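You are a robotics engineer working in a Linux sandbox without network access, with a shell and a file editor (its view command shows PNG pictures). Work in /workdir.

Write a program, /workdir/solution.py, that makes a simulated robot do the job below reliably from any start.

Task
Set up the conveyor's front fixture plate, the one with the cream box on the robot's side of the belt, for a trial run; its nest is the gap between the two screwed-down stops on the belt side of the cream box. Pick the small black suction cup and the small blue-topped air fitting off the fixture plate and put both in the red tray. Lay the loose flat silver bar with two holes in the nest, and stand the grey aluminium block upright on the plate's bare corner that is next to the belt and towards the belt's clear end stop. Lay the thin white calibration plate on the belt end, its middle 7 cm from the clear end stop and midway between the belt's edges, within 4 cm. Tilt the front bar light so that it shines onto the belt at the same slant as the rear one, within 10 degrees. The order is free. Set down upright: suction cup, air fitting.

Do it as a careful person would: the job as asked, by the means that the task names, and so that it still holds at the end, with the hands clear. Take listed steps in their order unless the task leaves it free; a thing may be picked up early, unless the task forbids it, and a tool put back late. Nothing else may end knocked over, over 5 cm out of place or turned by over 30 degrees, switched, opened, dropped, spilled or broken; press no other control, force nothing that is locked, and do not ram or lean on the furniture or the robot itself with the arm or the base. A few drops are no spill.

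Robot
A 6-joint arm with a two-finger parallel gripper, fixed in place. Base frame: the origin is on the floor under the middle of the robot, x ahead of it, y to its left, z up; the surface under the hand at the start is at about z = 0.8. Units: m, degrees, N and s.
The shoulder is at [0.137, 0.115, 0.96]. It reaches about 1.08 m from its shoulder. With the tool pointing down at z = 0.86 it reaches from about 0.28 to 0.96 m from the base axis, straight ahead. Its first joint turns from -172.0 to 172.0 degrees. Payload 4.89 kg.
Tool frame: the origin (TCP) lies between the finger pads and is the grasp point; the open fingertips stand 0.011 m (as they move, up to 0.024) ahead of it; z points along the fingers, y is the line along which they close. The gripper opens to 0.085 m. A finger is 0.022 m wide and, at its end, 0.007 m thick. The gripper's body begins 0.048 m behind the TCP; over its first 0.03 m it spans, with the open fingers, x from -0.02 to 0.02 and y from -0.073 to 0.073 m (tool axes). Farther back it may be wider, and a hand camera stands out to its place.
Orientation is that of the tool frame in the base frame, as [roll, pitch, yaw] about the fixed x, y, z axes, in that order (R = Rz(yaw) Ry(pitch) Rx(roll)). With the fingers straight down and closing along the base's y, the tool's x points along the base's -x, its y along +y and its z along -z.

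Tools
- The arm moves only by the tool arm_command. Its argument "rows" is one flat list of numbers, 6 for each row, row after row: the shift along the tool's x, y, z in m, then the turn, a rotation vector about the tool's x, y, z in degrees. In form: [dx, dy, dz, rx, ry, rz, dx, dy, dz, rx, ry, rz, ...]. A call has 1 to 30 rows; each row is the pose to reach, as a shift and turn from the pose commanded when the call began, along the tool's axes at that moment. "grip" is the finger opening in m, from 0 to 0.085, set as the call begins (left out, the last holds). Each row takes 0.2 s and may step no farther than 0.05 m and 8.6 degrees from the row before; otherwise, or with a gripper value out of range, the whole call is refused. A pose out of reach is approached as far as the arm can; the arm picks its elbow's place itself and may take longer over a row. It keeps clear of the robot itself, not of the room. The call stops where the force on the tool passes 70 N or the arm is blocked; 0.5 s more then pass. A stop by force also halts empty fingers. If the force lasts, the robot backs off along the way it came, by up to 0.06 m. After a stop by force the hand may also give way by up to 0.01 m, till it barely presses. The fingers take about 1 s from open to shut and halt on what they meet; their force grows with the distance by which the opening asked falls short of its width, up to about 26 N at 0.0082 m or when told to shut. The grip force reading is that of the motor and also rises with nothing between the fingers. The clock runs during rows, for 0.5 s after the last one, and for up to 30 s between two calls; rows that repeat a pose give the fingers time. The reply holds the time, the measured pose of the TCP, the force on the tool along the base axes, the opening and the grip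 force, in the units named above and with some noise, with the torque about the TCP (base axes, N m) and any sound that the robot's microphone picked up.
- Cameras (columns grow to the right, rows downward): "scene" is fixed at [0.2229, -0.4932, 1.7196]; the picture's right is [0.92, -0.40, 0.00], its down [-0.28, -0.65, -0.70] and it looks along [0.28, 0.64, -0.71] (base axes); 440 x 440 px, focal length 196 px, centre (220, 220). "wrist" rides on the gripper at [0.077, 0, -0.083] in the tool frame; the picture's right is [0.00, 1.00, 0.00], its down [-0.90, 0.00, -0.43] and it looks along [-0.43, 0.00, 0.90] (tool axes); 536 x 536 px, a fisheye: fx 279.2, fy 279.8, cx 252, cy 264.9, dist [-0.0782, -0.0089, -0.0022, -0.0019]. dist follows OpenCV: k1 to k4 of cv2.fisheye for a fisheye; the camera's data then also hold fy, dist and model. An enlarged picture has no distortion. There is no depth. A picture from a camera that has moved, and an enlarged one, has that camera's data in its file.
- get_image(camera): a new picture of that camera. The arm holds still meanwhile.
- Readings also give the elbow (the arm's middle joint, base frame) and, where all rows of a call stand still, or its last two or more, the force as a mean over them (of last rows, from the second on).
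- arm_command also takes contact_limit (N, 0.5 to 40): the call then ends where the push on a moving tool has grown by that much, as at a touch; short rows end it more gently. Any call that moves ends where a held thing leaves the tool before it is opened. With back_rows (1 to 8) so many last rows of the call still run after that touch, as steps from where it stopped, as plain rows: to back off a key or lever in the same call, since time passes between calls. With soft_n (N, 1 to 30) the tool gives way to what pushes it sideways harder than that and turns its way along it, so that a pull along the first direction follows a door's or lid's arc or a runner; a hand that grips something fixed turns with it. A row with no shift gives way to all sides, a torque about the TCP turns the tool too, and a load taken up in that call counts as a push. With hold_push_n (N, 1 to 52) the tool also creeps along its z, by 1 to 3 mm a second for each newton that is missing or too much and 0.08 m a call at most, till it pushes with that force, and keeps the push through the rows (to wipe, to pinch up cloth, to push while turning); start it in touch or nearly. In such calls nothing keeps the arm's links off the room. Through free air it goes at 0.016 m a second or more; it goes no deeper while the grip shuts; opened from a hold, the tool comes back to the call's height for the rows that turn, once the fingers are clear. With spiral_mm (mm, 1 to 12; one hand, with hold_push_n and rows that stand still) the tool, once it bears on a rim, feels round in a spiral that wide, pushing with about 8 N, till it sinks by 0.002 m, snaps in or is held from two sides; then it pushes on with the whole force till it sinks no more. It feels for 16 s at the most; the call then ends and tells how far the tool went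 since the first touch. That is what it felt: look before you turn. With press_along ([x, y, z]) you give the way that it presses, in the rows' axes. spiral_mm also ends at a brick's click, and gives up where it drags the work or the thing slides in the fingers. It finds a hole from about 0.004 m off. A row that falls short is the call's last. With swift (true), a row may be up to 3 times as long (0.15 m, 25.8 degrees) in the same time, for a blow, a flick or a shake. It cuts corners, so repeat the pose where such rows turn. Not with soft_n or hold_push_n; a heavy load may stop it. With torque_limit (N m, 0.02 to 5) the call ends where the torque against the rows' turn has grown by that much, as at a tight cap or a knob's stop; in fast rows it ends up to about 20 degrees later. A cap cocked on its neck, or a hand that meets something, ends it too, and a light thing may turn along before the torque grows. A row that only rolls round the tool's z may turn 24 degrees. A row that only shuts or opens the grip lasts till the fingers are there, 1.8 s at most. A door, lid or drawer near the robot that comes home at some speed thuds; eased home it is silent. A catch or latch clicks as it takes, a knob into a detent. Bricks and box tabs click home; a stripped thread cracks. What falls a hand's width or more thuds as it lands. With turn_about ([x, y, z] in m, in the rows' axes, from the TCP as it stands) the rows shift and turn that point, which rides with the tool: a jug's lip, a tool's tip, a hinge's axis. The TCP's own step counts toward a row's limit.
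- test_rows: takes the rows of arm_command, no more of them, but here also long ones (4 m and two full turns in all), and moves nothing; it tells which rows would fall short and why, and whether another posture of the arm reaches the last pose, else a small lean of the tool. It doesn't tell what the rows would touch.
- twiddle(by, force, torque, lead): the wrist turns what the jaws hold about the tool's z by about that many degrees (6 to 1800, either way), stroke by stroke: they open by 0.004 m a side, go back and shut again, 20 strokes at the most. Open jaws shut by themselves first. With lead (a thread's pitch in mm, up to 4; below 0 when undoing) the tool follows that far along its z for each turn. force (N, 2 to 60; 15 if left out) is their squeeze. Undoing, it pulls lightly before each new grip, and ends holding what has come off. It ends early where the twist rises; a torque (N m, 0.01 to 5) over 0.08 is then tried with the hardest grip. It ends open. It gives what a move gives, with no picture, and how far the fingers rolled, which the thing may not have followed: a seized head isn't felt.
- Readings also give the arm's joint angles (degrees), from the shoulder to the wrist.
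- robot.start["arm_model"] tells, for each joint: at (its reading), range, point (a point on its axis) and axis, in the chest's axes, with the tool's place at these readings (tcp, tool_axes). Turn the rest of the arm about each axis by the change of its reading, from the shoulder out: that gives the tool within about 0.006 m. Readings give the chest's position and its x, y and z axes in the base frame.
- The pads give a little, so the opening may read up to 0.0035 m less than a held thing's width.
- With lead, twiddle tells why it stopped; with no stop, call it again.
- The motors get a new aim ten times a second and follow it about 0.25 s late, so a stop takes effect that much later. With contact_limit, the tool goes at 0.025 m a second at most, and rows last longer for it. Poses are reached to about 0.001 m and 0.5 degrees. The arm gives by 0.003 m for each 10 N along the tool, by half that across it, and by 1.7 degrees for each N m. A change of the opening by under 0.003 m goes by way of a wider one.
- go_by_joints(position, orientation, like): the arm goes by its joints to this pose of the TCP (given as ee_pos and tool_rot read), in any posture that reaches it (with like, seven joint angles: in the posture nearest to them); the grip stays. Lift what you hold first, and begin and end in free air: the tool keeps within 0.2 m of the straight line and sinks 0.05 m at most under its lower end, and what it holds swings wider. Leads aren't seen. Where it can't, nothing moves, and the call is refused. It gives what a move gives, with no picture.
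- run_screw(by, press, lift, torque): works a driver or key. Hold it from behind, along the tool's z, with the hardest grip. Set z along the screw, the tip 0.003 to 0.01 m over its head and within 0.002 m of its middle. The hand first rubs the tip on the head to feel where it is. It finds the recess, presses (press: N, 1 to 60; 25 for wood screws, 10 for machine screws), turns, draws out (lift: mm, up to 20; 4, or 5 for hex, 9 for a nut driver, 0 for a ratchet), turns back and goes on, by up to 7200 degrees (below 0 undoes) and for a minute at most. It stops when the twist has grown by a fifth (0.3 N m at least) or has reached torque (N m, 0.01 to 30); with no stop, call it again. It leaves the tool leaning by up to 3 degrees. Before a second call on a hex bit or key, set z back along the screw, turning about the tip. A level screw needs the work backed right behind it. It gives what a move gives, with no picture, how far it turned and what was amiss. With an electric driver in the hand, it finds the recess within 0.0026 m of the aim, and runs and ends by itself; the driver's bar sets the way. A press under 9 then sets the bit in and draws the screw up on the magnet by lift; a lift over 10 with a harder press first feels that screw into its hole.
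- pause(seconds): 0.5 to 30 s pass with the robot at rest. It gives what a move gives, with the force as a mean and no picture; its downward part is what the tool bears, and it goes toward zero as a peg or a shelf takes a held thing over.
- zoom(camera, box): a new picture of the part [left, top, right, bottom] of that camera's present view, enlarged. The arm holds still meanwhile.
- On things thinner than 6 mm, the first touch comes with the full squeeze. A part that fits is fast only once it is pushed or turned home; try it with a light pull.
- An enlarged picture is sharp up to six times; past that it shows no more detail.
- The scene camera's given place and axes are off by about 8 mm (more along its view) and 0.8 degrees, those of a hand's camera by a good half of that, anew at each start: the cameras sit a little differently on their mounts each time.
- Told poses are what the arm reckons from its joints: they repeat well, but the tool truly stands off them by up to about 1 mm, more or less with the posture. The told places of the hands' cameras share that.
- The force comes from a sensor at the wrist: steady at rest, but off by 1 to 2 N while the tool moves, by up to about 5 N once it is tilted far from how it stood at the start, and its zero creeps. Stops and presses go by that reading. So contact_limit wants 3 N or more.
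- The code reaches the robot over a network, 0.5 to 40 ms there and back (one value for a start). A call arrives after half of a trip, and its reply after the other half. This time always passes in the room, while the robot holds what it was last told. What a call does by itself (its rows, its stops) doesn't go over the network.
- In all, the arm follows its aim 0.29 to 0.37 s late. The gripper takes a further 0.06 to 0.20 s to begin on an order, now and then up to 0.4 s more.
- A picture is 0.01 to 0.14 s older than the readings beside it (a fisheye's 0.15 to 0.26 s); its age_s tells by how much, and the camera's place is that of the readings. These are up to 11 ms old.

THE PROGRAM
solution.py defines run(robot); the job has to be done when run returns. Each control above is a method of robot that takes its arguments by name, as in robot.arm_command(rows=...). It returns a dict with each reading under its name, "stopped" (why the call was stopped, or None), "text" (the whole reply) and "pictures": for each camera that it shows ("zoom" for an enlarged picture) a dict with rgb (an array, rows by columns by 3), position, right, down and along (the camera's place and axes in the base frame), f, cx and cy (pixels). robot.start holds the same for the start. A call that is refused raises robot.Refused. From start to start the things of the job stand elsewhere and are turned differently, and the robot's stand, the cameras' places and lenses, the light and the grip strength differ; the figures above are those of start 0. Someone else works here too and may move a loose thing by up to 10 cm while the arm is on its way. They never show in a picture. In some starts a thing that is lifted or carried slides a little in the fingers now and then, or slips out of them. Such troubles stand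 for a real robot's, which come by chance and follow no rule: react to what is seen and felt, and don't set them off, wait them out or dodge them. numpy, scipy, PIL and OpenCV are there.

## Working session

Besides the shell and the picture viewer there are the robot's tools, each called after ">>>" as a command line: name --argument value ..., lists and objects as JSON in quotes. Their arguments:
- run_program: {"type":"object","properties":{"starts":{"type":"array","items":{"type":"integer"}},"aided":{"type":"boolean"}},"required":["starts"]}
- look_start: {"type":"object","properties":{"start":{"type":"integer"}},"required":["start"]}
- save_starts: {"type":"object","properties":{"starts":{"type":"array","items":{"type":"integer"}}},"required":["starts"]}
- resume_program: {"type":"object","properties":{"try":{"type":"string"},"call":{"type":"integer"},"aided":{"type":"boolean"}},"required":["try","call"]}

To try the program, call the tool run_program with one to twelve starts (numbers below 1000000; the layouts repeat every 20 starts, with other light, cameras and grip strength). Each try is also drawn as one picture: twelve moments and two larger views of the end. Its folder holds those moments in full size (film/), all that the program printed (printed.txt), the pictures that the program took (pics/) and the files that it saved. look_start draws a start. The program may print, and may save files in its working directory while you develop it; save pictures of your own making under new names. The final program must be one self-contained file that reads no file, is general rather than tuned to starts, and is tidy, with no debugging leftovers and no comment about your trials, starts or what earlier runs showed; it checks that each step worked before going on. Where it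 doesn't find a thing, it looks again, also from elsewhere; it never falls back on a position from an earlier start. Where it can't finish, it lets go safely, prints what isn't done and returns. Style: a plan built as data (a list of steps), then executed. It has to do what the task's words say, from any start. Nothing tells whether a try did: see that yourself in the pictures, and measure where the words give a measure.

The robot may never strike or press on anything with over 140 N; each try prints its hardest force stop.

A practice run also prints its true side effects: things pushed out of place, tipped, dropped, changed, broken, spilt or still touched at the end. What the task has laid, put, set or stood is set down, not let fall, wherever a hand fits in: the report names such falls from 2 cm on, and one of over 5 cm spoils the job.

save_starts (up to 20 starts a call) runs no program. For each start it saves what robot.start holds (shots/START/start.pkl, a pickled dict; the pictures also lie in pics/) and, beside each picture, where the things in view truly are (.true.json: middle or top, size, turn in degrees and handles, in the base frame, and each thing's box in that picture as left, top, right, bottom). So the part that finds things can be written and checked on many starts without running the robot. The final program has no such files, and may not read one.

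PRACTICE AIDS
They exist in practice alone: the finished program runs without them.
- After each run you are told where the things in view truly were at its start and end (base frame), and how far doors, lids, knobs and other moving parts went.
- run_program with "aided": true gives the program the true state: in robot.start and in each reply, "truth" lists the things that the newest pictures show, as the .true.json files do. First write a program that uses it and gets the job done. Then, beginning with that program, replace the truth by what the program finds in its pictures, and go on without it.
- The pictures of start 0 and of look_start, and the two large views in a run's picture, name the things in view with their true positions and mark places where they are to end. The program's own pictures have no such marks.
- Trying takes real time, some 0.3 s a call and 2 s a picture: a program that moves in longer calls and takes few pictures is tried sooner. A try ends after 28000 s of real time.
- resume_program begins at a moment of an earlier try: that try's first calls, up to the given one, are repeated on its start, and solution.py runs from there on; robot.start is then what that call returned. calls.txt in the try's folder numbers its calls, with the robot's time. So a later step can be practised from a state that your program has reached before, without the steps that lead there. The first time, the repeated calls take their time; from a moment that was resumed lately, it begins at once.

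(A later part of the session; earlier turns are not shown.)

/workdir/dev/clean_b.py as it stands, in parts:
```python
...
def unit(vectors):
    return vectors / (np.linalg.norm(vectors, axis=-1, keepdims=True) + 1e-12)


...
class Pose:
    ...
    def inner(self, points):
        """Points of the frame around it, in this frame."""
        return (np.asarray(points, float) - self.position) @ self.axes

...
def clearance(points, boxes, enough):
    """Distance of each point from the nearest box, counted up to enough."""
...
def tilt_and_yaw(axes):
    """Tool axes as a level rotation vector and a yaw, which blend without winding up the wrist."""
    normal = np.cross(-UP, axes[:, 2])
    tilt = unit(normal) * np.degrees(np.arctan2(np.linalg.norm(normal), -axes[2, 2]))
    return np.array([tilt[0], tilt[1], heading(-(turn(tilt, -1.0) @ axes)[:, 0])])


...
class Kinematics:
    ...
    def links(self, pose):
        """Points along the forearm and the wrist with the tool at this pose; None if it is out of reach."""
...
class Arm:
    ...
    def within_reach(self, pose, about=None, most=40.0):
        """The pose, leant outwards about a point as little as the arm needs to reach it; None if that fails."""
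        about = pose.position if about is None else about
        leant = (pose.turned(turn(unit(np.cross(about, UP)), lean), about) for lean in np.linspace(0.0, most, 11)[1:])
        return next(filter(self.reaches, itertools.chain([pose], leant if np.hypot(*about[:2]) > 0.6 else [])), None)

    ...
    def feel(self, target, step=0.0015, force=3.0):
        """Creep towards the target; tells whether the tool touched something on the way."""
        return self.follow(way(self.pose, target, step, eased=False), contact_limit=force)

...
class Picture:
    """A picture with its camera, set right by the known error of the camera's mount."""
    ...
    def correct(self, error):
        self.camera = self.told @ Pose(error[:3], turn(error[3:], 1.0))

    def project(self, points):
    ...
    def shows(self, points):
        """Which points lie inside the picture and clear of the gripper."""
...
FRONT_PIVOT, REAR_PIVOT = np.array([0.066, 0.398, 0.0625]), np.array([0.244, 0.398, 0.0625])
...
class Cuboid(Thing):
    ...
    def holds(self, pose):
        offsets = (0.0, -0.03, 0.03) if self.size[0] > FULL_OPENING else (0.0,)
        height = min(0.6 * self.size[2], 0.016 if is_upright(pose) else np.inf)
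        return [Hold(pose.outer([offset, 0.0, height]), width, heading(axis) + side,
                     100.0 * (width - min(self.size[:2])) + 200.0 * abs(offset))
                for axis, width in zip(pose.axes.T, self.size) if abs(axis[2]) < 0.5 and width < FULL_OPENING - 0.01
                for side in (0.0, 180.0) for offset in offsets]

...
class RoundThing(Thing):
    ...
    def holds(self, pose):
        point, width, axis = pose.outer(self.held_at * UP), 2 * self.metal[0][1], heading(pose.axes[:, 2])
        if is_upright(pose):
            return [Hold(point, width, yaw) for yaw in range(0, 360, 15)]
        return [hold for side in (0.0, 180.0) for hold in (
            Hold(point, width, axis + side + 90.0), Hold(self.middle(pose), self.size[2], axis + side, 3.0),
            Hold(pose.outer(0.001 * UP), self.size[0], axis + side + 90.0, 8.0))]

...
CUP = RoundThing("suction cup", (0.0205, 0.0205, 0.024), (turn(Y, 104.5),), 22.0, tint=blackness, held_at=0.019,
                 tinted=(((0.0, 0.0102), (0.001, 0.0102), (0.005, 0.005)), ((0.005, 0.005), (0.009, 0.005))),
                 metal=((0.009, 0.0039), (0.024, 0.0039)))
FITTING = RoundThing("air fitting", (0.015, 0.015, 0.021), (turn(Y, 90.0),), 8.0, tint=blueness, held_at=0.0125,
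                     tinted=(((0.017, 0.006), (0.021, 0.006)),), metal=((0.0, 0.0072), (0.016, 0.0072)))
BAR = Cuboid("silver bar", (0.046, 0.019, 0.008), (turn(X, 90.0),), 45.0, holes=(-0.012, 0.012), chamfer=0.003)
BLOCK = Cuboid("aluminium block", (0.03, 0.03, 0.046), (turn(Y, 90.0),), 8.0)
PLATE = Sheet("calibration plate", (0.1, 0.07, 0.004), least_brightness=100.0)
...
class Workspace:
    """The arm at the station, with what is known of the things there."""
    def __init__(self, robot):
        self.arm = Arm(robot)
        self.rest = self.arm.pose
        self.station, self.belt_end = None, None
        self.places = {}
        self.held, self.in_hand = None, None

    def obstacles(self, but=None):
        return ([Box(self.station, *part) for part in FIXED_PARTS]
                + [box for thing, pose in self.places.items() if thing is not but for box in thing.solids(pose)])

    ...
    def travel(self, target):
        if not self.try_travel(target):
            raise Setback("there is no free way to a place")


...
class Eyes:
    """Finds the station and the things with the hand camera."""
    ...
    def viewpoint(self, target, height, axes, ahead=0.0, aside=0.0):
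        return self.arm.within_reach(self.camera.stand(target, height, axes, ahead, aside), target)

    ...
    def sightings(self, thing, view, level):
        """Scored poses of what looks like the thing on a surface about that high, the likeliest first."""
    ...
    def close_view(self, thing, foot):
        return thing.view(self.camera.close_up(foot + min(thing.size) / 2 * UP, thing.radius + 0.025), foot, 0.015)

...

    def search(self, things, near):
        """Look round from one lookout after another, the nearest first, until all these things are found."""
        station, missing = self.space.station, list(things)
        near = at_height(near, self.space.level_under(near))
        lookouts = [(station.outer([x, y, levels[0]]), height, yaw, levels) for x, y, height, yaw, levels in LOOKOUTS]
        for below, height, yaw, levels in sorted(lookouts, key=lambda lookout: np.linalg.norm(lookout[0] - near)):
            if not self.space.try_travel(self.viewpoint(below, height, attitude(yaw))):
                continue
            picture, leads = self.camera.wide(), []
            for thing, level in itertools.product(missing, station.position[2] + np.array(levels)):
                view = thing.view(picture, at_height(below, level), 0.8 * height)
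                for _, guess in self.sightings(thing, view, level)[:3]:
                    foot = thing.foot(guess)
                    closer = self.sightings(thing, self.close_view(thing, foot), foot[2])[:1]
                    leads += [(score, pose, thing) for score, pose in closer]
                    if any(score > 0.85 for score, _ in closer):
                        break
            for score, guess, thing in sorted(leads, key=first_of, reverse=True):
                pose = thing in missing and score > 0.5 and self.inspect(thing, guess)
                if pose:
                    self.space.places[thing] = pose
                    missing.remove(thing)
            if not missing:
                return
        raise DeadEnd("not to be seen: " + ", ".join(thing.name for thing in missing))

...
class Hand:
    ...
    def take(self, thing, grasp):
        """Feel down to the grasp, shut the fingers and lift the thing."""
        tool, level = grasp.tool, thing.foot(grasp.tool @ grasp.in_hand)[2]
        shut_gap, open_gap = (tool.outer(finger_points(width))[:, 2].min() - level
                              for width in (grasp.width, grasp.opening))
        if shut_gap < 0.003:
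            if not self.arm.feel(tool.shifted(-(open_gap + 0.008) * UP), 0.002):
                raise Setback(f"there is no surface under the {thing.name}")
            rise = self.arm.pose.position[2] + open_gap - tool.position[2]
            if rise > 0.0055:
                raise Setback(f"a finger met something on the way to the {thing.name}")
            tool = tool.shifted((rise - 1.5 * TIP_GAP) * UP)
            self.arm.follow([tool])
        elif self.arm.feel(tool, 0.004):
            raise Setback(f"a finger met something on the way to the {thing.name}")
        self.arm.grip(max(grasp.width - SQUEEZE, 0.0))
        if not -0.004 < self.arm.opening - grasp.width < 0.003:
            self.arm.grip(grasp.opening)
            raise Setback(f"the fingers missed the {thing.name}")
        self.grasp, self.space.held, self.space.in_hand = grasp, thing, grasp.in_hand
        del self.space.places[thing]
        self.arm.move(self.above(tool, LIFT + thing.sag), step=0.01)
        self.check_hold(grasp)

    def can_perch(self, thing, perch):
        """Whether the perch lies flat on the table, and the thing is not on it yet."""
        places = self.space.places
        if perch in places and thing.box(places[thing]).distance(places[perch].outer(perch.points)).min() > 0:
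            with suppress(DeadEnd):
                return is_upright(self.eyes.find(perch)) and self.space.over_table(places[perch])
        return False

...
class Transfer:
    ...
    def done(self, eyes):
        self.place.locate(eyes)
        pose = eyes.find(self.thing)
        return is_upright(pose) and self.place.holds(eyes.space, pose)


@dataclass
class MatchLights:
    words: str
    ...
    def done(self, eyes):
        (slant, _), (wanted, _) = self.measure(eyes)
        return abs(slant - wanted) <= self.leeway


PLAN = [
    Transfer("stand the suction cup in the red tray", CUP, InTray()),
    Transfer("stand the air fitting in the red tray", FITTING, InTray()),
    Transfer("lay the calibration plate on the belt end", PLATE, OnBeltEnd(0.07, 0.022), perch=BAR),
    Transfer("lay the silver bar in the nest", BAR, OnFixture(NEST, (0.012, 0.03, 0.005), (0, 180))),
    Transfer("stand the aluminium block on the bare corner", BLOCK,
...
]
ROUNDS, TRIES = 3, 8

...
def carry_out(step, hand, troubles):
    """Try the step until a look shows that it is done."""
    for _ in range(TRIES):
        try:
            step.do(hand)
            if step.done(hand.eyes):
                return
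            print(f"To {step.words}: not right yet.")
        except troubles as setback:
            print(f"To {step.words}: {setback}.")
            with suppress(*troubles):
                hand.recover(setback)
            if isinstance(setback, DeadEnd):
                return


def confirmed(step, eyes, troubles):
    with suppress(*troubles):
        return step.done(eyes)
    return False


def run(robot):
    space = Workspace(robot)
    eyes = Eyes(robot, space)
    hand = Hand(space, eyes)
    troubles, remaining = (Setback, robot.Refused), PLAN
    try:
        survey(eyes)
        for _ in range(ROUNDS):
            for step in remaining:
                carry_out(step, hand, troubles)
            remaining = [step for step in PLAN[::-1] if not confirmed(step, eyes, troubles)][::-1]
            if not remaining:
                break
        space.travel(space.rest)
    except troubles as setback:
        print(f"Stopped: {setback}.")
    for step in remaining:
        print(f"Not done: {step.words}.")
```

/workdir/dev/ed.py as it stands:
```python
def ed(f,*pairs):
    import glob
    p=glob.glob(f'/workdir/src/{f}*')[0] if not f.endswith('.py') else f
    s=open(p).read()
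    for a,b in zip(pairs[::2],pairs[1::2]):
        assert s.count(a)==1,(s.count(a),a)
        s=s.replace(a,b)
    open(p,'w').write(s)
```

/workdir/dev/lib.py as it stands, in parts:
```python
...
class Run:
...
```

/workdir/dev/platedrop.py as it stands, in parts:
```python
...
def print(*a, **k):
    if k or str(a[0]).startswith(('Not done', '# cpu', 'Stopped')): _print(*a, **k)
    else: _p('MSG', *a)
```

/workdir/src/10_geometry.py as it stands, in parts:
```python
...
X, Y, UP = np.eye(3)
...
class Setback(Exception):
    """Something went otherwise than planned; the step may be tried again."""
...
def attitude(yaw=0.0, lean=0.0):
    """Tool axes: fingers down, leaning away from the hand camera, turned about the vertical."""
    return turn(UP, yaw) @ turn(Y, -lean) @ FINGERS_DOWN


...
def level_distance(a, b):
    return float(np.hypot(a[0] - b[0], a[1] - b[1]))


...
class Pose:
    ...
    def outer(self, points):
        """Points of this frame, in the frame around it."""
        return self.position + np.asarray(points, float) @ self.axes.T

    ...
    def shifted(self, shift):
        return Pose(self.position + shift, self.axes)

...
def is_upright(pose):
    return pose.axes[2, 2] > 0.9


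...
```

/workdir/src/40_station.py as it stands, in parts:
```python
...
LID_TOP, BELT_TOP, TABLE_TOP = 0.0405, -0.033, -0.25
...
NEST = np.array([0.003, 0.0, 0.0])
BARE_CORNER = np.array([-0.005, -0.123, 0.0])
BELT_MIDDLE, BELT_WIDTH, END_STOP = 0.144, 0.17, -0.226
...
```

View /workdir/v/cp.png

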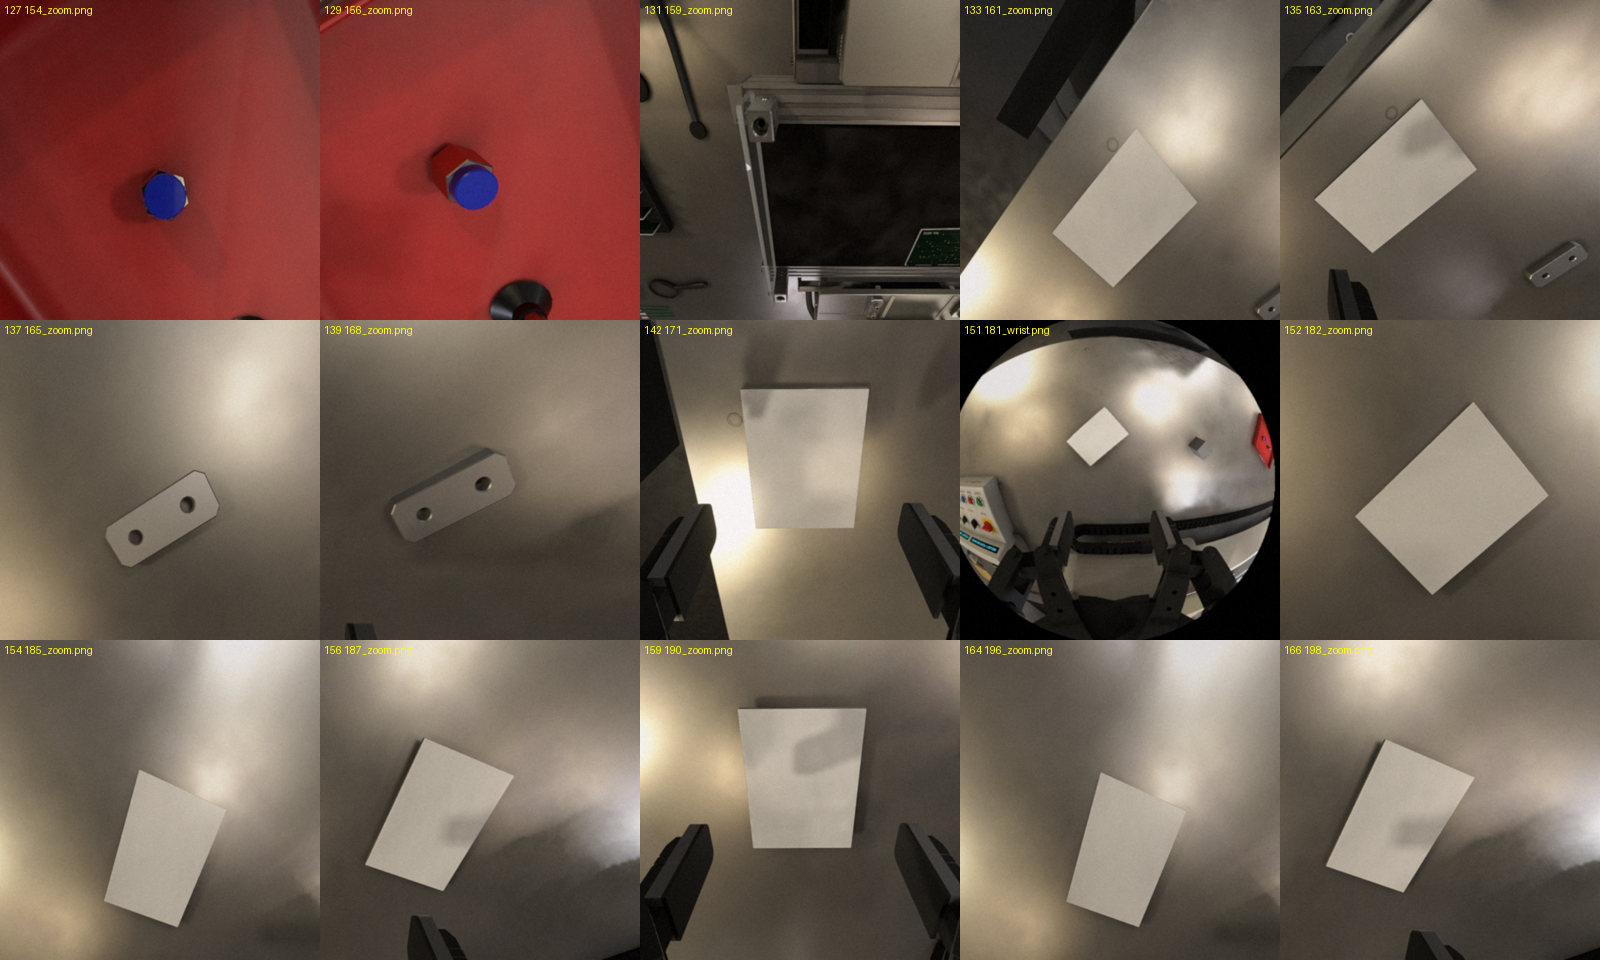

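```bash
cd /workdir; cat src/30_camera.py; sed -n 1,85p src/50_things.py; sed -n 280,420p src/50_things.py; cat dev/harness.py
```

```text
# ---------------------------------------------------------------- the hand camera

FREE_VIEW, VIEW_BETWEEN_FINGERS = 30.0, 46.0  # degrees from the tool's z up to which the gripper hides nothing


class Picture:
    """A picture with its camera, set right by the known error of the camera's mount."""

    def __init__(self, data, mount, error, opening=0.0):
        self.data, self.opening = data, opening
        self.rgb = np.asarray(data["rgb"], np.float32)
        self.told = Pose(np.array(data["position"], float), np.c_[data["right"], data["down"], data["along"]])
        self.tool = self.told @ mount.inverse()
        self.correct(error)

    def correct(self, error):
        self.camera = self.told @ Pose(error[:3], turn(error[3:], 1.0))

    def project(self, points):
        x, y, z = np.moveaxis(self.camera.inner(points), -1, 0)
        if self.data.get("model") == "fisheye":
            radius = np.hypot(x, y) + 1e-12
            angle = np.minimum(np.arctan2(radius, z), 1.4)
            gain = angle * np.polyval([*self.data["dist"][::-1], 1.0], angle ** 2) / radius
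        else:
            gain = 1.0 / np.maximum(z, 1e-3)
        return np.stack([self.data["f"] * x * gain + self.data["cx"],
                         self.data.get("fy", self.data["f"]) * y * gain + self.data["cy"]], axis=-1)

    def shows(self, points):
        """Which points lie inside the picture and clear of the gripper."""
        pixels = self.project(points)
        rays = unit(np.asarray(points) - self.camera.position)
        x, y, z = np.moveaxis(rays @ self.tool.axes, -1, 0)
        free = np.where(np.abs(y) < 4.4 * self.opening * z, VIEW_BETWEEN_FINGERS, FREE_VIEW)
        inside = ((pixels > 1) & (pixels < np.array(self.rgb.shape[1::-1]) - 1)).all(axis=-1)
        return inside & (np.degrees(np.arctan2(-x, z)) < free) & (rays @ self.camera.axes[:, 2] > 0.5)

    def colours(self, points, blur=0.0):
        pixels = (self.project(points) - 0.5).astype(np.float32)
        table = pixels.reshape(-1, pixels.shape[-2], 2)
        rgb = cv2.GaussianBlur(self.rgb, (0, 0), blur) if blur > 0.5 else self.rgb
        colours = cv2.remap(rgb, table, None, cv2.INTER_LINEAR, borderMode=cv2.BORDER_REPLICATE)
        return colours.reshape(*pixels.shape[:-1], 3)


class TopView:
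    """A picture redrawn on a level square about a point: rows run along x, columns along y."""

    def __init__(self, picture, centre, half, pixel):
        ticks = np.arange(-round(half / pixel), round(half / pixel) + 1) * pixel
        self.pixel, self.eye = pixel, picture.camera.position
        self.points = centre + ticks[:, None, None] * X + ticks[None, :, None] * Y
        self.rgb = picture.colours(self.points, 0.4 * pixel * picture.data["f"] / np.linalg.norm(centre - self.eye))
        self.seen = picture.shows(self.points)

    def point(self, row, column):
        return self.points[0, 0] + self.pixel * np.array([row, column, 0.0])

    def along_rays(self, points, z):
        """Where the rays through these points meet that height."""
        rays = points - self.eye
        return self.eye + rays * ((z - self.eye[2]) / rays[..., 2:])

    def cells(self, points):
        """Where points of any height show, as complex numbers: row + i column."""
        return (self.along_rays(points, self.points[0, 0, 2]) - self.points[0, 0]) @ [1, 1j, 0] / self.pixel

    def disc(self, diameter):
        size = int(diameter / self.pixel) | 1
        return cv2.getStructuringElement(cv2.MORPH_ELLIPSE, (size, size))

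    def patches(self, mask):
        """Middle, area and outline (level coordinates) of each patch of a mask."""
        outlines = cv2.findContours((mask & self.seen).astype(np.uint8), cv2.RETR_EXTERNAL, cv2.CHAIN_APPROX_NONE)[0]
        for outline in outlines:
            moments = cv2.moments(outline)
            if moments["m00"] > 0:
                middle = self.point(moments["m01"] / moments["m00"], moments["m10"] / moments["m00"])
                area = (moments["m00"] + len(outline) / 2) * self.pixel ** 2
                yield middle, area, self.points[outline[:, 0, 1], outline[:, 0, 0], :2]


class Camera:
    def __init__(self, robot, arm):
        self.robot, self.arm = robot, arm
        self.lens = robot.start["pictures"]["wrist"]
        self.error = np.zeros(6)
        self.mount = arm.pose.inverse() @ Picture(self.lens, Pose(np.zeros(3)), self.error).told

    def stand(self, target, height, axes, ahead=0.0, aside=0.0):
        """The tool pose with the camera that high over the target, which shows so many degrees from the tool's z."""
        ray = axes @ [-np.tan(np.radians(ahead)), np.tan(np.radians(aside)), 1.0]
        return Pose(target + ray * height / ray[2] - axes @ self.mount.position, axes)

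    def wide(self):
        reply = self.robot.get_image(camera="wrist")
        return Picture(reply["pictures"]["wrist"], self.mount, self.error, self.arm.opening)

    def close_up(self, centre, radius):
        """An enlarged picture of a ball about a point."""
        view = Picture(self.lens, self.mount, self.error)
        view.told = self.arm.pose @ self.mount
        view.correct(self.error)
        size = min(view.rgb.shape[:2])
        half = self.lens["f"] * radius / np.linalg.norm(centre - view.camera.position)
        half = int(np.clip(half, size / 12, size / 4))
        column, row = np.clip(view.project(centre), half, size - half).astype(int).tolist()
        reply = self.robot.zoom(camera="wrist", box=[column - half, row - half, column + half, row + half])
        return Picture(reply["pictures"]["zoom"], self.mount, self.error, self.arm.opening)


# ---------------------------------------------------------------- the loose things


def sample(image, cells):
    return ndimage.map_coordinates(image, [cells.real, cells.imag], order=1, mode="nearest")


def peaks(score, spacing, least, count):
    cells = np.argwhere((score == ndimage.maximum_filter(score, spacing)) & (score > least))
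    return sorted(map(tuple, cells), key=lambda cell: -score[cell])[:count]


def circle(radius, centre, count=24):
    angles = np.arange(count) * 2 * np.pi / count
    return np.asarray(centre) + radius * np.c_[np.cos(angles), np.sin(angles), np.zeros(count)]


def climb(score, pose, about, shift, swing):
    """The best-scoring pose nearby, moved in the level plane and turned about a point."""
    def moved(step):
        return pose.turned(turn(UP, swing * step[2]), about).shifted(shift * at_height(step, 0.0))

    simplex = np.vstack([np.zeros(3), np.eye(3)]) - 0.25
    return moved(minimize(lambda step: -score(moved(step)), np.zeros(3), method="Nelder-Mead",
                          options={"initial_simplex": simplex, "xatol": 0.08, "fatol": 0.004, "maxfev": 80}).x)


class EdgeView(TopView):
    """Sharp edges of a top view as complex numbers: strength up to 1, at twice the angle of their normal."""

    def __init__(self, picture, centre, half, pixel):
        super().__init__(picture, centre, half, pixel)
        smooth = cv2.GaussianBlur(np.log(self.rgb + 60.0), (0, 0), 0.9)
        slopes = np.gradient(smooth, axis=0) + 1j * np.gradient(smooth, axis=1)
        squared = (slopes ** 2).mean(axis=2)
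        size = np.sqrt(np.abs(squared)).astype(np.float32)
        ridge = cv2.morphologyEx(size, cv2.MORPH_TOPHAT, self.disc(9 * pixel))
        strength = ridge ** 2 / (cv2.dilate(ridge, self.disc(5 * pixel)) ** 2 + 0.005 ** 2)
        self.edges = 1.4 * ndimage.gaussian_filter(strength * self.seen * squared / (np.abs(squared) + 1e-12), 0.9)

    def along(self, cells, tangents):
        """How well an edge runs through each cell in that direction, up to 1."""
        return -(sample(self.edges, cells) * np.exp(-2j * np.angle(tangents))).real

    def support(self, curves, slack=0):
        """How well each curve (a row of points) runs along an edge that is at most slack cells away."""
        cells = self.cells(curves)
        tangents = np.exp(1j * np.angle(np.gradient(cells, axis=-1)))
        asides = 1j * tangents * np.arange(-slack, slack + 0.1, 0.5)[:, None, None]
        return self.along(cells + asides, tangents).mean(axis=-1).max(axis=0)

    def nearest_edges(self, stretches, reach):
        """For each straight stretch (a row of points) a cell on the best edge beside it, and its direction."""
        cells, shares = self.cells(stretches), np.linspace(-1.0, 1.0, 41)[:, None]
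        tangents = np.exp(1j * np.angle(cells[:, -1:] - cells[:, :1]))
        across = 1j * tangents * reach / self.pixel
        worth = self.along(cells + shares[..., None] * across, tangents).mean(axis=-1) - 0.15 * np.abs(shares)
        return (cells + shares[worth.argmax(axis=0)] * across).mean(axis=1), tangents[:, 0]

    def rectangles(self, length, width, allowed, count):
        """Middle and yaw of the likeliest rectangles of that size."""
        side = len(self.edges)
        middle = ((side - 1) / 2,) * 2
        best, best_yaw = np.zeros((side, side), np.float32), np.zeros((side, side))
        rows, columns = length / self.pixel, width / self.pixel
        for yaw in np.arange(0.0, 90.0 if np.isclose(length, width) else 180.0, np.clip(200.0 / rows, 2.5, 6.0)):
            warp = cv2.getRotationMatrix2D(middle, -yaw, 1.0)
            edges = (self.edges * np.exp(-2j * np.radians(yaw))).real.astype(np.float32)
            edges = cv2.warpAffine(edges, warp, (side, side))
            ends = cv2.dilate(cv2.blur(edges, (int(0.75 * columns) | 1, 1)), np.ones((3, 1)))
            flanks = cv2.dilate(cv2.blur(-edges, (1, int(0.8 * rows) | 1)), np.ones((1, 3)))
            sides = np.array([np.roll(ends, way * round(rows / 2), 0) for way in (1, -1)]
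                             + [np.roll(flanks, way * round(columns / 2), 1) for way in (1, -1)])
            score = cv2.warpAffine(0.75 * sides.mean(axis=0) + 0.25 * sides.min(axis=0), warp, (side, side),
                                   flags=cv2.INTER_LINEAR | cv2.WARP_INVERSE_MAP)
            best_yaw[score > best] = yaw
            best = np.maximum(best, score)
        best -= 0.7 * ndimage.uniform_filter(np.abs(self.edges), int(0.55 * min(rows, columns)) | 1)
        return [(self.point(*cell), best_yaw[cell]) for cell in peaks(best * allowed, 9, 0.15, count)]

    def outline(self, points):
        """Evenly spaced cells round a convex body as it shows, with their outward normals."""
        cells = self.cells(points)
        hull = cv2.convexHull(np.c_[cells.real, cells.imag].astype(np.float32))[:, 0] @ [1, 1j]
        hull = np.r_[hull, hull[0]]
@dataclass(eq=False)
class RoundThing(Thing):
    """Parts on one axis, each given as (height, radius) rings: tinted ones, and a metal one that it is held by."""
    tinted: tuple = ()
    metal: tuple = ()
    tint: object = None  # how strongly colours have the tint; a step of 1 sets it off clearly
    held_at: float = 0.0

    @cached_property
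    def parts(self):
        return [np.vstack([circle(radius, height * UP) for height, radius in rings])
                for rings in (*self.tinted, self.metal)]

    @cached_property
    def points(self):
        return np.vstack(self.parts)

    def untouchable(self, pose):
        """Its rings that are wider than the metal part, each as a star of thin boxes."""
        return [Box(pose @ Pose(height * UP, turn(UP, yaw)), (-radius, -0.4 * radius, 0.0), (radius, 0.4 * radius, 0.0))
                for rings in self.tinted for height, radius in np.linspace(rings[0], rings[-1], 4)
                if radius > self.metal[0][1] + 0.002 for yaw in range(0, 180, 45)]

    def holds(self, pose):
        point, width, axis = pose.outer(self.held_at * UP), 2 * self.metal[0][1], heading(pose.axes[:, 2])
        if is_upright(pose):
            return [Hold(point, width, yaw) for yaw in range(0, 360, 15)]
        return [hold for side in (0.0, 180.0) for hold in (
            Hold(point, width, axis + side + 90.0), Hold(self.middle(pose), self.size[2], axis + side, 3.0),
            Hold(pose.outer(0.001 * UP), self.size[0], axis + side + 90.0, 8.0))]

    def view(self, picture, centre, half):
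        view = EdgeView(picture, centre + 0.008 * UP, half + 2 * self.radius, max(0.0004, half / 300))
        view.tint = self.tint(cv2.GaussianBlur(view.rgb, (0, 0), 0.8))
        return view

    def guesses(self, view, level, allowed):
        """Rough poses of what might be this thing, resting on that level."""
        near, around = (cv2.GaussianBlur(view.tint, (0, 0), reach / view.pixel) for reach in (0.003, 0.009))
        steps = np.arange(-0.005, 0.0051, 0.001) / view.pixel
        shifts = (steps + 1j * steps[:, None]).reshape(-1, 1)
        rests = [np.eye(3)] + [turn(UP, yaw) @ axes for axes in self.tipped for yaw in range(0, 360, 20)]
        found = []
        for cell in peaks((near - around) * view.seen * allowed, 15, 0.15, len(view.seen) // 65):
            trials = []
            for axes in rests:
                pose = self.resting(level * UP, axes)
                mark = pose.outer(self.parts[0].mean(axis=0))
                pose = pose.shifted(view.along_rays(view.point(*cell), mark[2]) - mark)
                scores = self.match(view, pose, shifts)
                shift = shifts[np.argmax(scores), 0] * view.pixel
                trials.append((scores.max(), pose.shifted([shift.real, shift.imag, 0.0])))
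            found += [pose for score, pose in (trials[0], max(trials[1:], key=first_of)) if score > 0.4]
        return found

    def match(self, view, pose, shifts=0.0):
        """How well the tint ends at the tinted parts' outline, and edges run round the metal part."""
        outlines = [view.outline(pose.outer(part)) for part in self.parts]
        ranges = [np.linalg.norm(pose.outer(part.mean(axis=0)) - view.eye) for part in self.parts]
        total, count = 0.0, 0.0
        for index, (cells, normals) in enumerate(outlines):
            for other, (rim, outward) in enumerate(outlines):
                if other != index and (other < len(self.tinted) or ranges[other] < ranges[index]):
                    clear = ((cells[:, None] - rim) / outward).real.max(axis=1) > 0.0008 / view.pixel
                    cells, normals = cells[clear], normals[clear]
            cells, step = cells + shifts, normals * 0.0011 / view.pixel
            if index < len(self.tinted):
                inside = sample(view.tint, cells - step)
                weight, marks = 1.0, np.clip(np.minimum(inside, inside - sample(view.tint, cells + step)), -1.0, 1.0)
            else:
                weight, marks = 0.5, np.max([view.along(cells + share * step, 1j * normals)
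                                             for share in (-0.6, 0.0, 0.4)], axis=0)
            total, count = total + weight * marks.sum(axis=-1), count + weight * len(normals)
        return total / count


def blackness(rgb):
    return np.log(220.0 / (rgb.max(axis=-1) + 1.5 * np.ptp(rgb, axis=-1) + 10.0)) / 0.55


def blueness(rgb):
    return np.log((rgb[..., 2] + 15.0) / (rgb[..., :2].max(axis=-1) + 15.0)) / 0.4


class Tray(Thing):
    FLOOR, WALL = 0.0035, 0.007

    def solids(self, pose):
        x, y, height = self.size[0] / 2, self.size[1] / 2, self.size[2]
        return [Box(pose, (-x, -y, 0.0), high) for high in
                ((x, y, self.FLOOR), (self.WALL - x, y, height), (x, self.WALL - y, height))
                ] + [Box(pose, low, (x, y, height)) for low in ((x - self.WALL, -y, 0.0), (-x, y - self.WALL, 0.0))]

    def view(self, picture, centre, half):
        view = TopView(picture, centre + self.size[2] * UP, half + 1.2 * self.radius, 0.001)
        red, green, blue = np.moveaxis(cv2.GaussianBlur(view.rgb, (0, 0), 1.0), -1, 0)
        view.tint = cv2.GaussianBlur(1.0 * (red > 1.4 * np.maximum(green, blue) + 12.0), (0, 0), 1.5)
        return view

    def guesses(self, view, level, allowed):
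        """Rough poses of red patches about as large as the tray."""
        found = []
        for _, _, outline in view.patches(view.tint > 0.5):
            middle, sides, yaw = cv2.minAreaRect(outline.astype(np.float32))
            if np.abs(np.sort(sides)[::-1] - self.size[:2]).max() < 0.045:
                found.append(Pose(at_height(middle, level), turn(UP, yaw + 90.0 * (sides[0] < sides[1]))))
        return found

    def match(self, view, pose, slack=0.003):
        """How well the red ends at that part of its rim that is in view."""
        half, shares = np.array(self.size) / 2, np.linspace(-0.8, 0.8, 15)[:, None]
        inner, outer = (view.cells(pose.outer(np.vstack([
            (side + shares * np.cross(UP, side) + 2 * UP) * half + beyond * side for side in (X, Y, -X, -Y)])))
            for beyond in (-slack, slack))
        shown = sample(view.seen.view(np.uint8), inner) * sample(view.seen.view(np.uint8), outer)
        return ((sample(view.tint, inner) - sample(view.tint, outer)) * shown).sum() / max(shown.sum(), 12)

    def score(self, view, pose):
        return self.match(view, pose, 0.008)


CUP = RoundThing("suction cup", (0.0205, 0.0205, 0.024), (turn(Y, 104.5),), 22.0, tint=blackness, held_at=0.019,
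                 tinted=(((0.0, 0.0102), (0.001, 0.0102), (0.005, 0.005)), ((0.005, 0.005), (0.009, 0.005))),
                 metal=((0.009, 0.0039), (0.024, 0.0039)))
FITTING = RoundThing("air fitting", (0.015, 0.015, 0.021), (turn(Y, 90.0),), 8.0, tint=blueness, held_at=0.0125,
                     tinted=(((0.017, 0.006), (0.021, 0.006)),), metal=((0.0, 0.0072), (0.016, 0.0072)))
BAR = Cuboid("silver bar", (0.046, 0.019, 0.008), (turn(X, 90.0),), 45.0, holes=(-0.012, 0.012), chamfer=0.003)
BLOCK = Cuboid("aluminium block", (0.03, 0.03, 0.046), (turn(Y, 90.0),), 8.0)
PLATE = Sheet("calibration plate", (0.1, 0.07, 0.004), least_brightness=100.0)
TRAY = Tray("red tray", (0.179, 0.129, 0.028))




# ======== dev harness
import pickle as _pk, time as _time
class _Rec:
    def __init__(s, robot):
        s._r = robot; s.start = robot.start; s.Refused = robot.Refused; s.log = [('start', {}, robot.start, '')]; s.truth = {}; s._t(robot.start); s.tag = ''
    def _t(s, rep):
        for t in rep.get('truth', []):
            s.truth[t['name']] = {**s.truth.get(t['name'], {}), **t}
    def __getattr__(s, name):
        def call(**kw):
            import sys
            f = sys._getframe(1); names = []
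            while f and len(names) < 7: names.append(f.f_code.co_name); f = f.f_back
            rep = getattr(s._r, name)(**kw); s._t(rep)
            s.log.append((name, kw, rep, s.tag or '<'.join(names)))
            if rep.get('stopped') and 'as much as was asked' not in rep['stopped']: print('#', len(s.log) - 1, 'STOP at', rep.get('ee_pos')); _p('STOP', rep['stopped'][:60], rep.get('ee_pos'), rep.get('opening'))
            for l in rep['text'].split('\n'):
                if any(w in l for w in ('sound', 'heard', 'thud', 'out of reach', 'short')): _p(l)
            return rep
        return call
_N = {CUP:'spare suction cup',FITTING:'push-in air fitting',BAR:'spare stop block',BLOCK:'aluminium sample block',PLATE:'dotted calibration plate',TRAY:'reject tray'}
_LOG = open('dev.txt', 'w')
def _p(*a): print(len(REC.log) - 1, *a, file=_LOG, flush=True)
np.set_printoptions(precision=4, suppress=True, linewidth=200)
def _wrap(cls, name, after):
    f = getattr(cls, name)
    def g(self, *a, **k):
        r = f(self, *a, **k); after(self, r, *a); return r
    setattr(cls, name, g)
def _err(thing, pose):
    T = REC.truth.get(_N[thing])
    if not (T and pose): return ''
    return f"err {((thing.middle(pose) - T.get('centre', T.get('top')))[:2] * 1000).round(1)} tilt {T.get('tilt')}"
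def _ps(thing, pose): return pose and f"{thing.foot(pose)} {'up' if is_upright(pose) else 'tipped ' + str(round(heading(pose.axes[:, 2])))} yaw {pose.yaw:.0f}"
_FITS = []
def _fit(self, r, views, pose):
    if len(views) > 1: _FITS.append((len(views), round(r[0], 2)))
    _FITS1[:] = [round(r[0], 2)]
_FITS1 = []
_wrap(Thing, 'fit', _fit)
def _insp(self, r, thing, guess):
    _p('inspect', thing.name, [max(s for n, s in _FITS if n == k) for k in sorted({n for n, s in _FITS})], _ps(thing, r) or ('NONE at ' + _ps(thing, guess)), _err(thing, r or guess)); _FITS.clear()
_wrap(Eyes, 'inspect', _insp)
_wrap(Eyes, 'moved', lambda s, r, t: _p('moved', t.name, r, _FITS1))
_wrap(Eyes, 'sightings', lambda s, r, t, v, l: len(v.seen) * v.pixel > 0.35 and _p('wide', t.name, round(l, 3), [round(e[0], 2) for e in r][:3], r and _err(t, r[0][1])))
_wrap(Eyes, 'find_station', lambda s, r: (_p('station', s.space.station.position, round(s.space.station.yaw, 2), s.camera.error), _pk.dump((s.space.station.position, s.space.station.axes, s.camera.error), open('cal.pkl', 'wb'))))
_wrap(Hand, 'choose', lambda s, r, t, p, g: _p('grasp', t.name, r[0].tool.position, tilt_and_yaw(r[0].tool.axes).round(), r[0].opening, 'final' if r[1] is g else 'upright' if is_upright(t.settled(r[1][0])) else 'lying'))
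_wrap(Hand, 'hover', lambda s, r, *a: (_p('release', r[0].position, r[1].position, tilt_and_yaw(r[1].axes).round())))
_wrap(Arm, 'feel', lambda s, r, t, *a: r and _p('touch left', ((s.pose.position - t.position) * 1000).round(1), REC.log[-1][2]['force']))
_wrap(Arm, 'grip', lambda s, r, o: o < s.opening - 0.003 and _p('grip', s.opening, REC.log[-1][2]['gripper_force'], REC.log[-1][2]['force']))
_wrap(MatchLights, 'measure', lambda s, r, e: _p('lights', r[0][0], r[1][0]))
def _hold(s, r, g):
    if not REC.truth: return
    sp = s.space
    REC.tag = 'inhand'; s.eyes.camera.close_up(s.arm.pose.outer(sp.held.middle(sp.in_hand)), sp.held.radius + 0.02); REC.tag = ''
    T = REC.truth[_N[sp.held]]
    _p('inhand', sp.held.name, s.arm.opening, 'off', ((s.arm.pose.inner(T['centre']) - sp.held.middle(sp.in_hand)) * 1000).round(1), 'tilt', T['tilt'], 'planned', round(np.degrees(np.arccos(np.clip((s.arm.pose @ sp.in_hand).axes[2, 2], -1, 1)))))
_wrap(Hand, 'check_hold', _hold)
_run = run
def run(robot):
    global REC
    REC = _Rec(robot); t0 = _time.process_time()
    try:
        _run(REC)
    finally:
        print('# cpu', round(_time.process_time() - t0, 1), 'pictures', sum(1 for l in REC.log if l[0] in ('zoom', 'get_image')))
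        _pk.dump(REC.log, open('log.pkl', 'wb'))
```

```bash
cd /workdir; python3 - <<'E'
exec(open('dev/ed.py').read())
ed('65',
"""            if not self.arm.feel(tool.shifted(-(open_gap + 0.008) * UP), 0.002):
                raise Setback(f"there is no surface under the {thing.name}")
""","""            self.arm.feel(tool.shifted(-(open_gap + 0.008) * UP), 0.002)
""",
"""outer(perch.points)).min() > 0:""","""outer(perch.points)).min() > 0.003:""")
ed('60',
"""        self.rest = self.arm.pose
""","",
"""    def search(self, things, near):
""",'''    def stand_back(self):
        """Go where the hand is clear of everything and has the belt end, the fixture and the tray in view."""
        below = self.space.station.outer([-0.01, 0.08, 0.0])
        self.space.travel(self.viewpoint(below, 0.38, attitude(45.0, -12.0), 12.0))

    def still_stands(self, thing):
        """Whether a look from afar shows the thing upright where it was last seen."""
        foot = thing.foot(self.space.places[thing])
        return any(score > 0.6 and is_upright(pose) and level_distance(pose.position, foot) < 0.012
                   for score, pose in self.sightings(thing, self.close_view(thing, foot), foot[2])[:1])

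    def search(self, things, near):
''')
ed('70',
"""        return is_upright(pose) and self.place.holds(eyes.space, pose)
""","""        return is_upright(pose) and self.place.holds(eyes.space, pose)

    def disturbed(self, eyes):
        return self.thing not in eyes.space.places or not eyes.still_stands(self.thing)
""",
"""        return abs(slant - wanted) <= self.leeway
""",'''        return abs(slant - wanted) <= self.leeway

    def disturbed(self, eyes):
        """The lights are not loose; they stay as they are set."""
        return False
''',
"ROUNDS, TRIES = 3, 8","ROUNDS, TRIES = 4, 8",
'''until a look shows that it is done."""''','''until a close look shows that it is done; tells whether it came to that."""''',
"""            if step.done(hand.eyes):
                return
""","""            if step.done(hand.eyes):
                return True
""",
"""            if isinstance(setback, DeadEnd):
                return
""","""            if isinstance(setback, DeadEnd):
                break
    return False
""",
"""            for step in remaining:
                carry_out(step, hand, troubles)
            remaining = [step for step in PLAN[::-1] if not confirmed(step, eyes, troubles)][::-1]
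            if not remaining:
                break
        space.travel(space.rest)
""","""            remaining = [step for step in remaining if not carry_out(step, hand, troubles)]
            eyes.stand_back()
            doubtful = [step for step in PLAN if step in remaining or step.disturbed(eyes)]
            if not doubtful:
                break
            remaining = [step for step in doubtful if not confirmed(step, eyes, troubles)]
        eyes.stand_back()
""")
E
cat > dev/far.py <<'E'


# ======== far look scores
_ss = Eyes.still_stands
def _far(self, thing, foot, tag):
    REC.tag = f'far {tag} {thing.name}'
    view = self.close_view(thing, foot); REC.tag = ''
    s = self.sightings(thing, view, foot[2])[:3]
    print('# far', tag, thing.name, [(round(a, 2), is_upright(p), round(1000 * level_distance(p.position, foot), 1)) for a, p in s], file=_LOG, flush=True)
def _ss2(self, thing):
    _far(self, thing, thing.foot(self.space.places[thing]), 'present')
    r = _ss(self, thing)
    if not r: print('# doubtful', thing.name)
    return r
Eyes.still_stands = _ss2
_co = carry_out
def carry_out(step, hand, troubles):
    e, sp = hand.eyes, hand.space
    if step is PLAN[2] and not getattr(hand, 'tested', 0):
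        hand.tested = 1
        e.stand_back()
        for thing, p in ((BAR, NEST), (BLOCK, BARE_CORNER), (PLATE, [BELT_MIDDLE, END_STOP + 0.07, BELT_TOP])):
            _far(e, thing, sp.station.outer(p), 'absent')
        if CUP in sp.places and FITTING in sp.places:
            keep = dict(sp.places); a, b = sp.places.pop(CUP), sp.places.pop(FITTING)
            _far(e, CUP, b.position, 'absent'); _far(e, FITTING, a.position, 'absent')
            sp.places.update(keep)
    return _co(step, hand, troubles)
E
grep -n "def attitude" -A6 src/10_geometry.py; sed -n '/^FIXED_PARTS/,/^]/p' src/40_station.py; grep -n "rest\b" src/*.py; cat dev/routes.py | head -40; sh dev/build.sh dev dev/far.py
```

```text
38:def attitude(yaw=0.0, lean=0.0):
39-    """Tool axes: fingers down, leaning away from the hand camera, turned about the vertical."""
40-    return turn(UP, yaw) @ turn(Y, -lean) @ FINGERS_DOWN
41-
42-
43-def heading(vector):
44-    return float(np.degrees(np.arctan2(vector[1], vector[0])))
FIXED_PARTS = [
    ((-0.535, -1.2, -1.05), (0.8, 1.2, TABLE_TOP)),  # the table
    ((-0.147, -0.158, -0.032), (0.029, 0.141, 0.0)),  # the fixture plate and its gussets
    ((-0.14, -0.158, -0.06), (0.0, -0.13, -0.02)),
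    ((-0.14, 0.113, -0.06), (0.0, 0.141, -0.02)),
    ((-0.141, -0.068, 0.0), (-0.027, 0.068, LID_TOP)),  # the cream box
    ((0.055, -0.226, TABLE_TOP), (0.233, 1.0, BELT_TOP)),  # the belt
    ((-0.019, -0.081, -0.01), (0.027, -0.061, 0.008)),  # the stops
    ((-0.019, 0.061, -0.01), (0.027, 0.081, 0.008)),
    ((-0.027, -0.05, -0.01), (0.029, -0.044, 0.002)),  # the strips in the nest
    ((-0.027, 0.044, -0.01), (0.029, 0.05, 0.002)),
    ((-0.013, -0.076, 0.0), (0.021, -0.066, 0.016)),  # the stops' screw heads
    ((-0.013, 0.066, 0.0), (0.021, 0.076, 0.016)),
    ((0.025, -0.245, TABLE_TOP), (0.058, 1.0, -0.024)),  # the belt's rails
    ((0.228, -0.245, TABLE_TOP), (0.262, 1.0, -0.024)),
    ((0.03, -0.233, TABLE_TOP), (0.26, -0.225, 0.024)),  # the clear end stop and its posts
    ((0.034, -0.226, TABLE_TOP), (0.06, -0.202, 0.036)),
    ((0.228, -0.226, TABLE_TOP), (0.256, -0.202, 0.036)),
    ((-0.08, -0.16, TABLE_TOP), (0.03, 0.145, -0.02)),  # the fixture's carriage, its slide and its drag chain
    ((-0.05, -0.2, TABLE_TOP), (0.03, 1.0, -0.05)),
    ((-0.097, -0.185, TABLE_TOP), (0.03, 1.0, -0.165)),
    ((0.26, -0.16, TABLE_TOP), (0.44, 0.145, LID_TOP)),  # the rear fixture
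    ((0.044, 0.28, BELT_TOP), (0.266, 0.516, 0.09)),  # the bar lights
    ((0.125, 0.37, 0.37), (0.5, 0.43, 0.7)),  # the camera over them
    ((-0.25, -1.2, TABLE_TOP), (0.0, -0.38, -0.08)),  # the control desk and the rack of boards behind it
    ((0.0, -1.2, TABLE_TOP), (0.8, -0.42, -0.08)),
]
src/10_geometry.py:128:    """Distance of each point from the nearest box, counted up to enough."""
src/20_arm.py:151:        """Go through the targets and come to rest."""
src/50_things.py:5:    return ndimage.map_coordinates(image, [cells.real, cells.imag], order=1, mode="nearest")
src/50_things.py:105:    tipped: tuple = ()  # its axes in the other ways that it can come to rest
src/50_things.py:144:        """How it comes to rest when it is let go at this pose."""
src/60_looking.py:255:        """Look round from one lookout after another, the nearest first, until all these things are found."""
src/65_handling.py:25:        """The room round the fingers, which may come close to the level, and round the rest of the hand."""
src/65_handling.py:179:            rest, tool = self.hover(grasp, rests)
src/65_handling.py:180:            self.set_down(rest, tool)
import sys,time
exec(open('/workdir/dev/lib.py').read())
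r=Run('runs/008_start0')
for o in ([.74,-.042,1.05],[.79,-.142,1.05]):
    sp=Workspace(r); ey=Eyes(r,sp); h=Hand(sp,ey); st=sp.station=Pose(np.array(o)); sp.belt_end=st.outer([BELT_MIDDLE,END_STOP,BELT_TOP])
    for t,p,y in ((TRAY,(-.4,.3,-.25),20),(CUP,(0,-.02,0),0),(FITTING,(-.01,-.13,0),0),(BAR,(-.33,.05,-.25),30),(PLATE,(-.46,-.16,-.25),80),(BLOCK,(-.36,-.08,-.25),10)): sp.places[t]=st@Pose(np.array(p),turn(UP,y))
    def move(*t,**k):
        if sp.held: print('  rows',sum(len(way(a,b,0.045)) for a,b in zip((sp.arm.pose,)+t,t)),[tuple(int(v) for v in (st.inner(sp.held.foot(p@sp.in_hand))*1000).round()) for p in t])
        sp.arm.pose=t[-1]
    sp.arm.move=move
    for step in PLAN[:5]:
        t0=time.time(); thing=step.thing; pose=sp.places[thing]
        goals=step.place.goals(sp,thing); g,targets=h.choose(thing,pose,goals)
        print(thing.name,(g.tool.outer(finger_points(g.width))[:,2].min()-pose.position[2]).round(4),tilt_and_yaw(g.tool.axes).round())
        sp.arm.pose=h.above(g.tool,LIFT+thing.sag); sp.held,sp.in_hand=thing,g.in_hand; sp.arm.opening=g.width; del sp.places[thing]
        pose,tool=h.hover(g,targets,step.place.height); sp.held=None; sp.places[thing]=pose; print('  t',round(time.time()-t0,1))
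```

```bash
cd /workdir; cat > dev/t_over.py <<'E'
exec(open('/workdir/dev/lib.py').read())
r=Run('runs/008_start0')
for o in ([.74,-.042,1.05],[.79,-.142,1.05],[.79,.008,1.05],[.74,-.142,1.05],[.84,.06,1.05],[.69,-.2,1.05]):
    sp=Workspace(r); ey=Eyes(r,sp); st=sp.station=Pose(np.array(o))
    def move(*t,**k): sp.arm.pose=t[-1]
    sp.arm.move=move
    sp.arm.pose=sp.arm.within_reach(st @ Pose(np.array([-0.01, FRONT_PIVOT[1], .165]), attitude(0, 56)))
    ey.stand_back(); p=sp.arm.pose
    print(o,p.position.round(3),tilt_and_yaw(p.axes).round(),st.inner(p.outer(ey.camera.mount.position)).round(3),clearance(sp.arm.links(p),sp.obstacles(),1).min().round(3))
    v=Picture(ey.camera.lens,ey.camera.mount,np.zeros(6),0.0); v.told=p@ey.camera.mount; v.tool=p; v.correct(np.zeros(6))
    pts=np.vstack([st.outer([[0,0,0],[-.02,-.135,.046],[.11,-.205,-.03],[.18,-.205,-.03],[.18,-.105,-.03]]),[[.24,.08,.8],[.24,.44,.8],[.47,.08,.8],[.47,.46,.8]]])
    print(v.shows(pts)*1, v.project(pts).round().astype(int).tolist())
E
python3 dev/t_over.py
```

```text
[0.74, -0.042, 1.05] [0.711 0.076 1.336] [-8. -3. 44.] [-0.089  0.076  0.372] 0.276
[1 1 1 1 1 1 1 1 1] [[206, 165], [139, 98], [97, 143], [80, 173], [108, 205], [414, 79], [485, 189], [361, 123], [446, 243]]
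[0.79, -0.142, 1.05] [ 0.741 -0.014  1.332] [-10.  -7.  44.] [-0.114  0.088  0.365] 0.287
[1 1 1 1 1 1 0 1 1] [[207, 165], [139, 100], [103, 143], [88, 171], [115, 203], [457, 101], [512, 209], [412, 143], [478, 261]]
[0.79, 0.008, 1.05] [0.722 0.118 1.331] [ -6. -11.  44.] [-0.139  0.065  0.357] 0.335
[1 1 1 1 1 0 0 1 1] [[206, 165], [134, 101], [101, 141], [87, 169], [116, 200], [422, 49], [499, 162], [371, 84], [461, 212]]
[0.74, -0.142, 1.05] [ 0.711 -0.015  1.335] [-9. -3. 44.] [-0.089  0.087  0.372] 0.264
[1 1 1 1 1 1 1 1 1] [[206, 165], [141, 98], [100, 144], [83, 173], [110, 205], [441, 112], [498, 218], [392, 158], [461, 272]]
[0.84, 0.06, 1.05] [0.753 0.162 1.328] [ -5. -15.  44.] [-0.162  0.054  0.347] 0.371
[1 1 1 1 1 0 0 1 1] [[205, 165], [131, 103], [101, 139], [88, 167], [118, 197], [419, 27], [502, 137], [372, 50], [469, 182]]
[0.69, -0.2, 1.05] [ 0.681 -0.072  1.335] [-10.   1.  44.] [-0.062  0.089  0.376] 0.239
[1 1 1 1 1 1 1 1 0] [[206, 165], [143, 97], [97, 145], [79, 175], [106, 207], [438, 143], [490, 244], [387, 195], [451, 299]]
```

```bash
cd /workdir; cat > dev/t_over2.py <<'E'
exec(open('/workdir/dev/lib.py').read())
r=Run('runs/008_start0')
sp=Workspace(r); ey=Eyes(r,sp)
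P=np.array([[0,0,0],[-.02,-.135,.046],[.01,-.135,.046],[.11,-.205,-.03],[.18,-.205,-.03],[.18,-.105,-.03],[-.51,.19,-.25],[-.51,.49,-.25],[-.27,.19,-.25],[-.27,.49,-.25]])
res=[]
for x,y,h,yaw,lean in itertools.product((-.06,-.04,-.02,0),(0.02,.06,.1),(.3,.33,.36),(-150,-135,-120,-105,-90,45,60,75,90),(-10,0,10)):
    worst=99; ok=True
    for o in ([.79,.008,1.05],[.79,-.142,1.05],[.74,-.042,1.05]):
        st=sp.station=Pose(np.array(o))
        p=ey.viewpoint(st.outer([x,y,0]),h,attitude(yaw,lean),-lean)
        if not p: ok=False;break
        eye=p.outer(ey.camera.mount.position); pts=st.outer(P)
        if st.inner(eye)[0]<-0.075: ok=False;break
        rays=unit(pts-eye); t=rays@p.axes; cam=(p@ey.camera.mount).axes[:,2]
        m=min((30-np.degrees(np.arctan2(-t[:,0],t[:,2]))).min(), (54-np.degrees(np.arccos(rays@cam))).min())
        line=pts[6:]+np.linspace(.1,1,40)[:,None,None]*(eye-pts[6:])
        if clearance(line,sp.obstacles(),.05).min()<0.005: m-=20
        worst=min(worst,m)
    if ok: res.append((round(worst,1),x,y,h,yaw,lean))
for e in sorted(res,reverse=True)[:15]: print(e)
E
time python3 dev/t_over2.py
```

```text
(np.float64(5.2), -0.06, 0.1, 0.36, -135, 0)
(np.float64(4.2), -0.04, 0.1, 0.36, -135, 0)
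(np.float64(4.0), -0.06, 0.1, 0.33, -135, 0)
(np.float64(2.7), -0.06, 0.06, 0.36, -135, 0)
(np.float64(2.2), -0.04, 0.02, 0.36, -150, 0)
(np.float64(2.1), -0.02, 0.1, 0.36, -135, 0)
(np.float64(2.1), -0.04, 0.06, 0.36, -135, 0)
(np.float64(2.0), -0.02, 0.06, 0.36, -135, 0)
(np.float64(2.0), -0.06, 0.02, 0.36, -135, -10)
(np.float64(1.9), -0.02, 0.06, 0.33, -135, 0)
(np.float64(1.8), 0, 0.06, 0.36, -135, 0)
(np.float64(1.8), -0.04, 0.1, 0.33, -135, 0)
(np.float64(1.7), -0.04, 0.06, 0.33, -135, 0)
(np.float64(1.5), 0, 0.1, 0.36, -150, 10)
(np.float64(1.5), 0, 0.06, 0.36, -150, 10)/workdir/dev/t_over2.py:15: RuntimeWarning: invalid value encountered in arccos
  m=min((30-np.degrees(np.arctan2(-t[:,0],t[:,2]))).min(), (54-np.degrees(np.arccos(rays@cam))).min())

real	0m14.179s
user	0m14.211s
sys	0m0.097s
```

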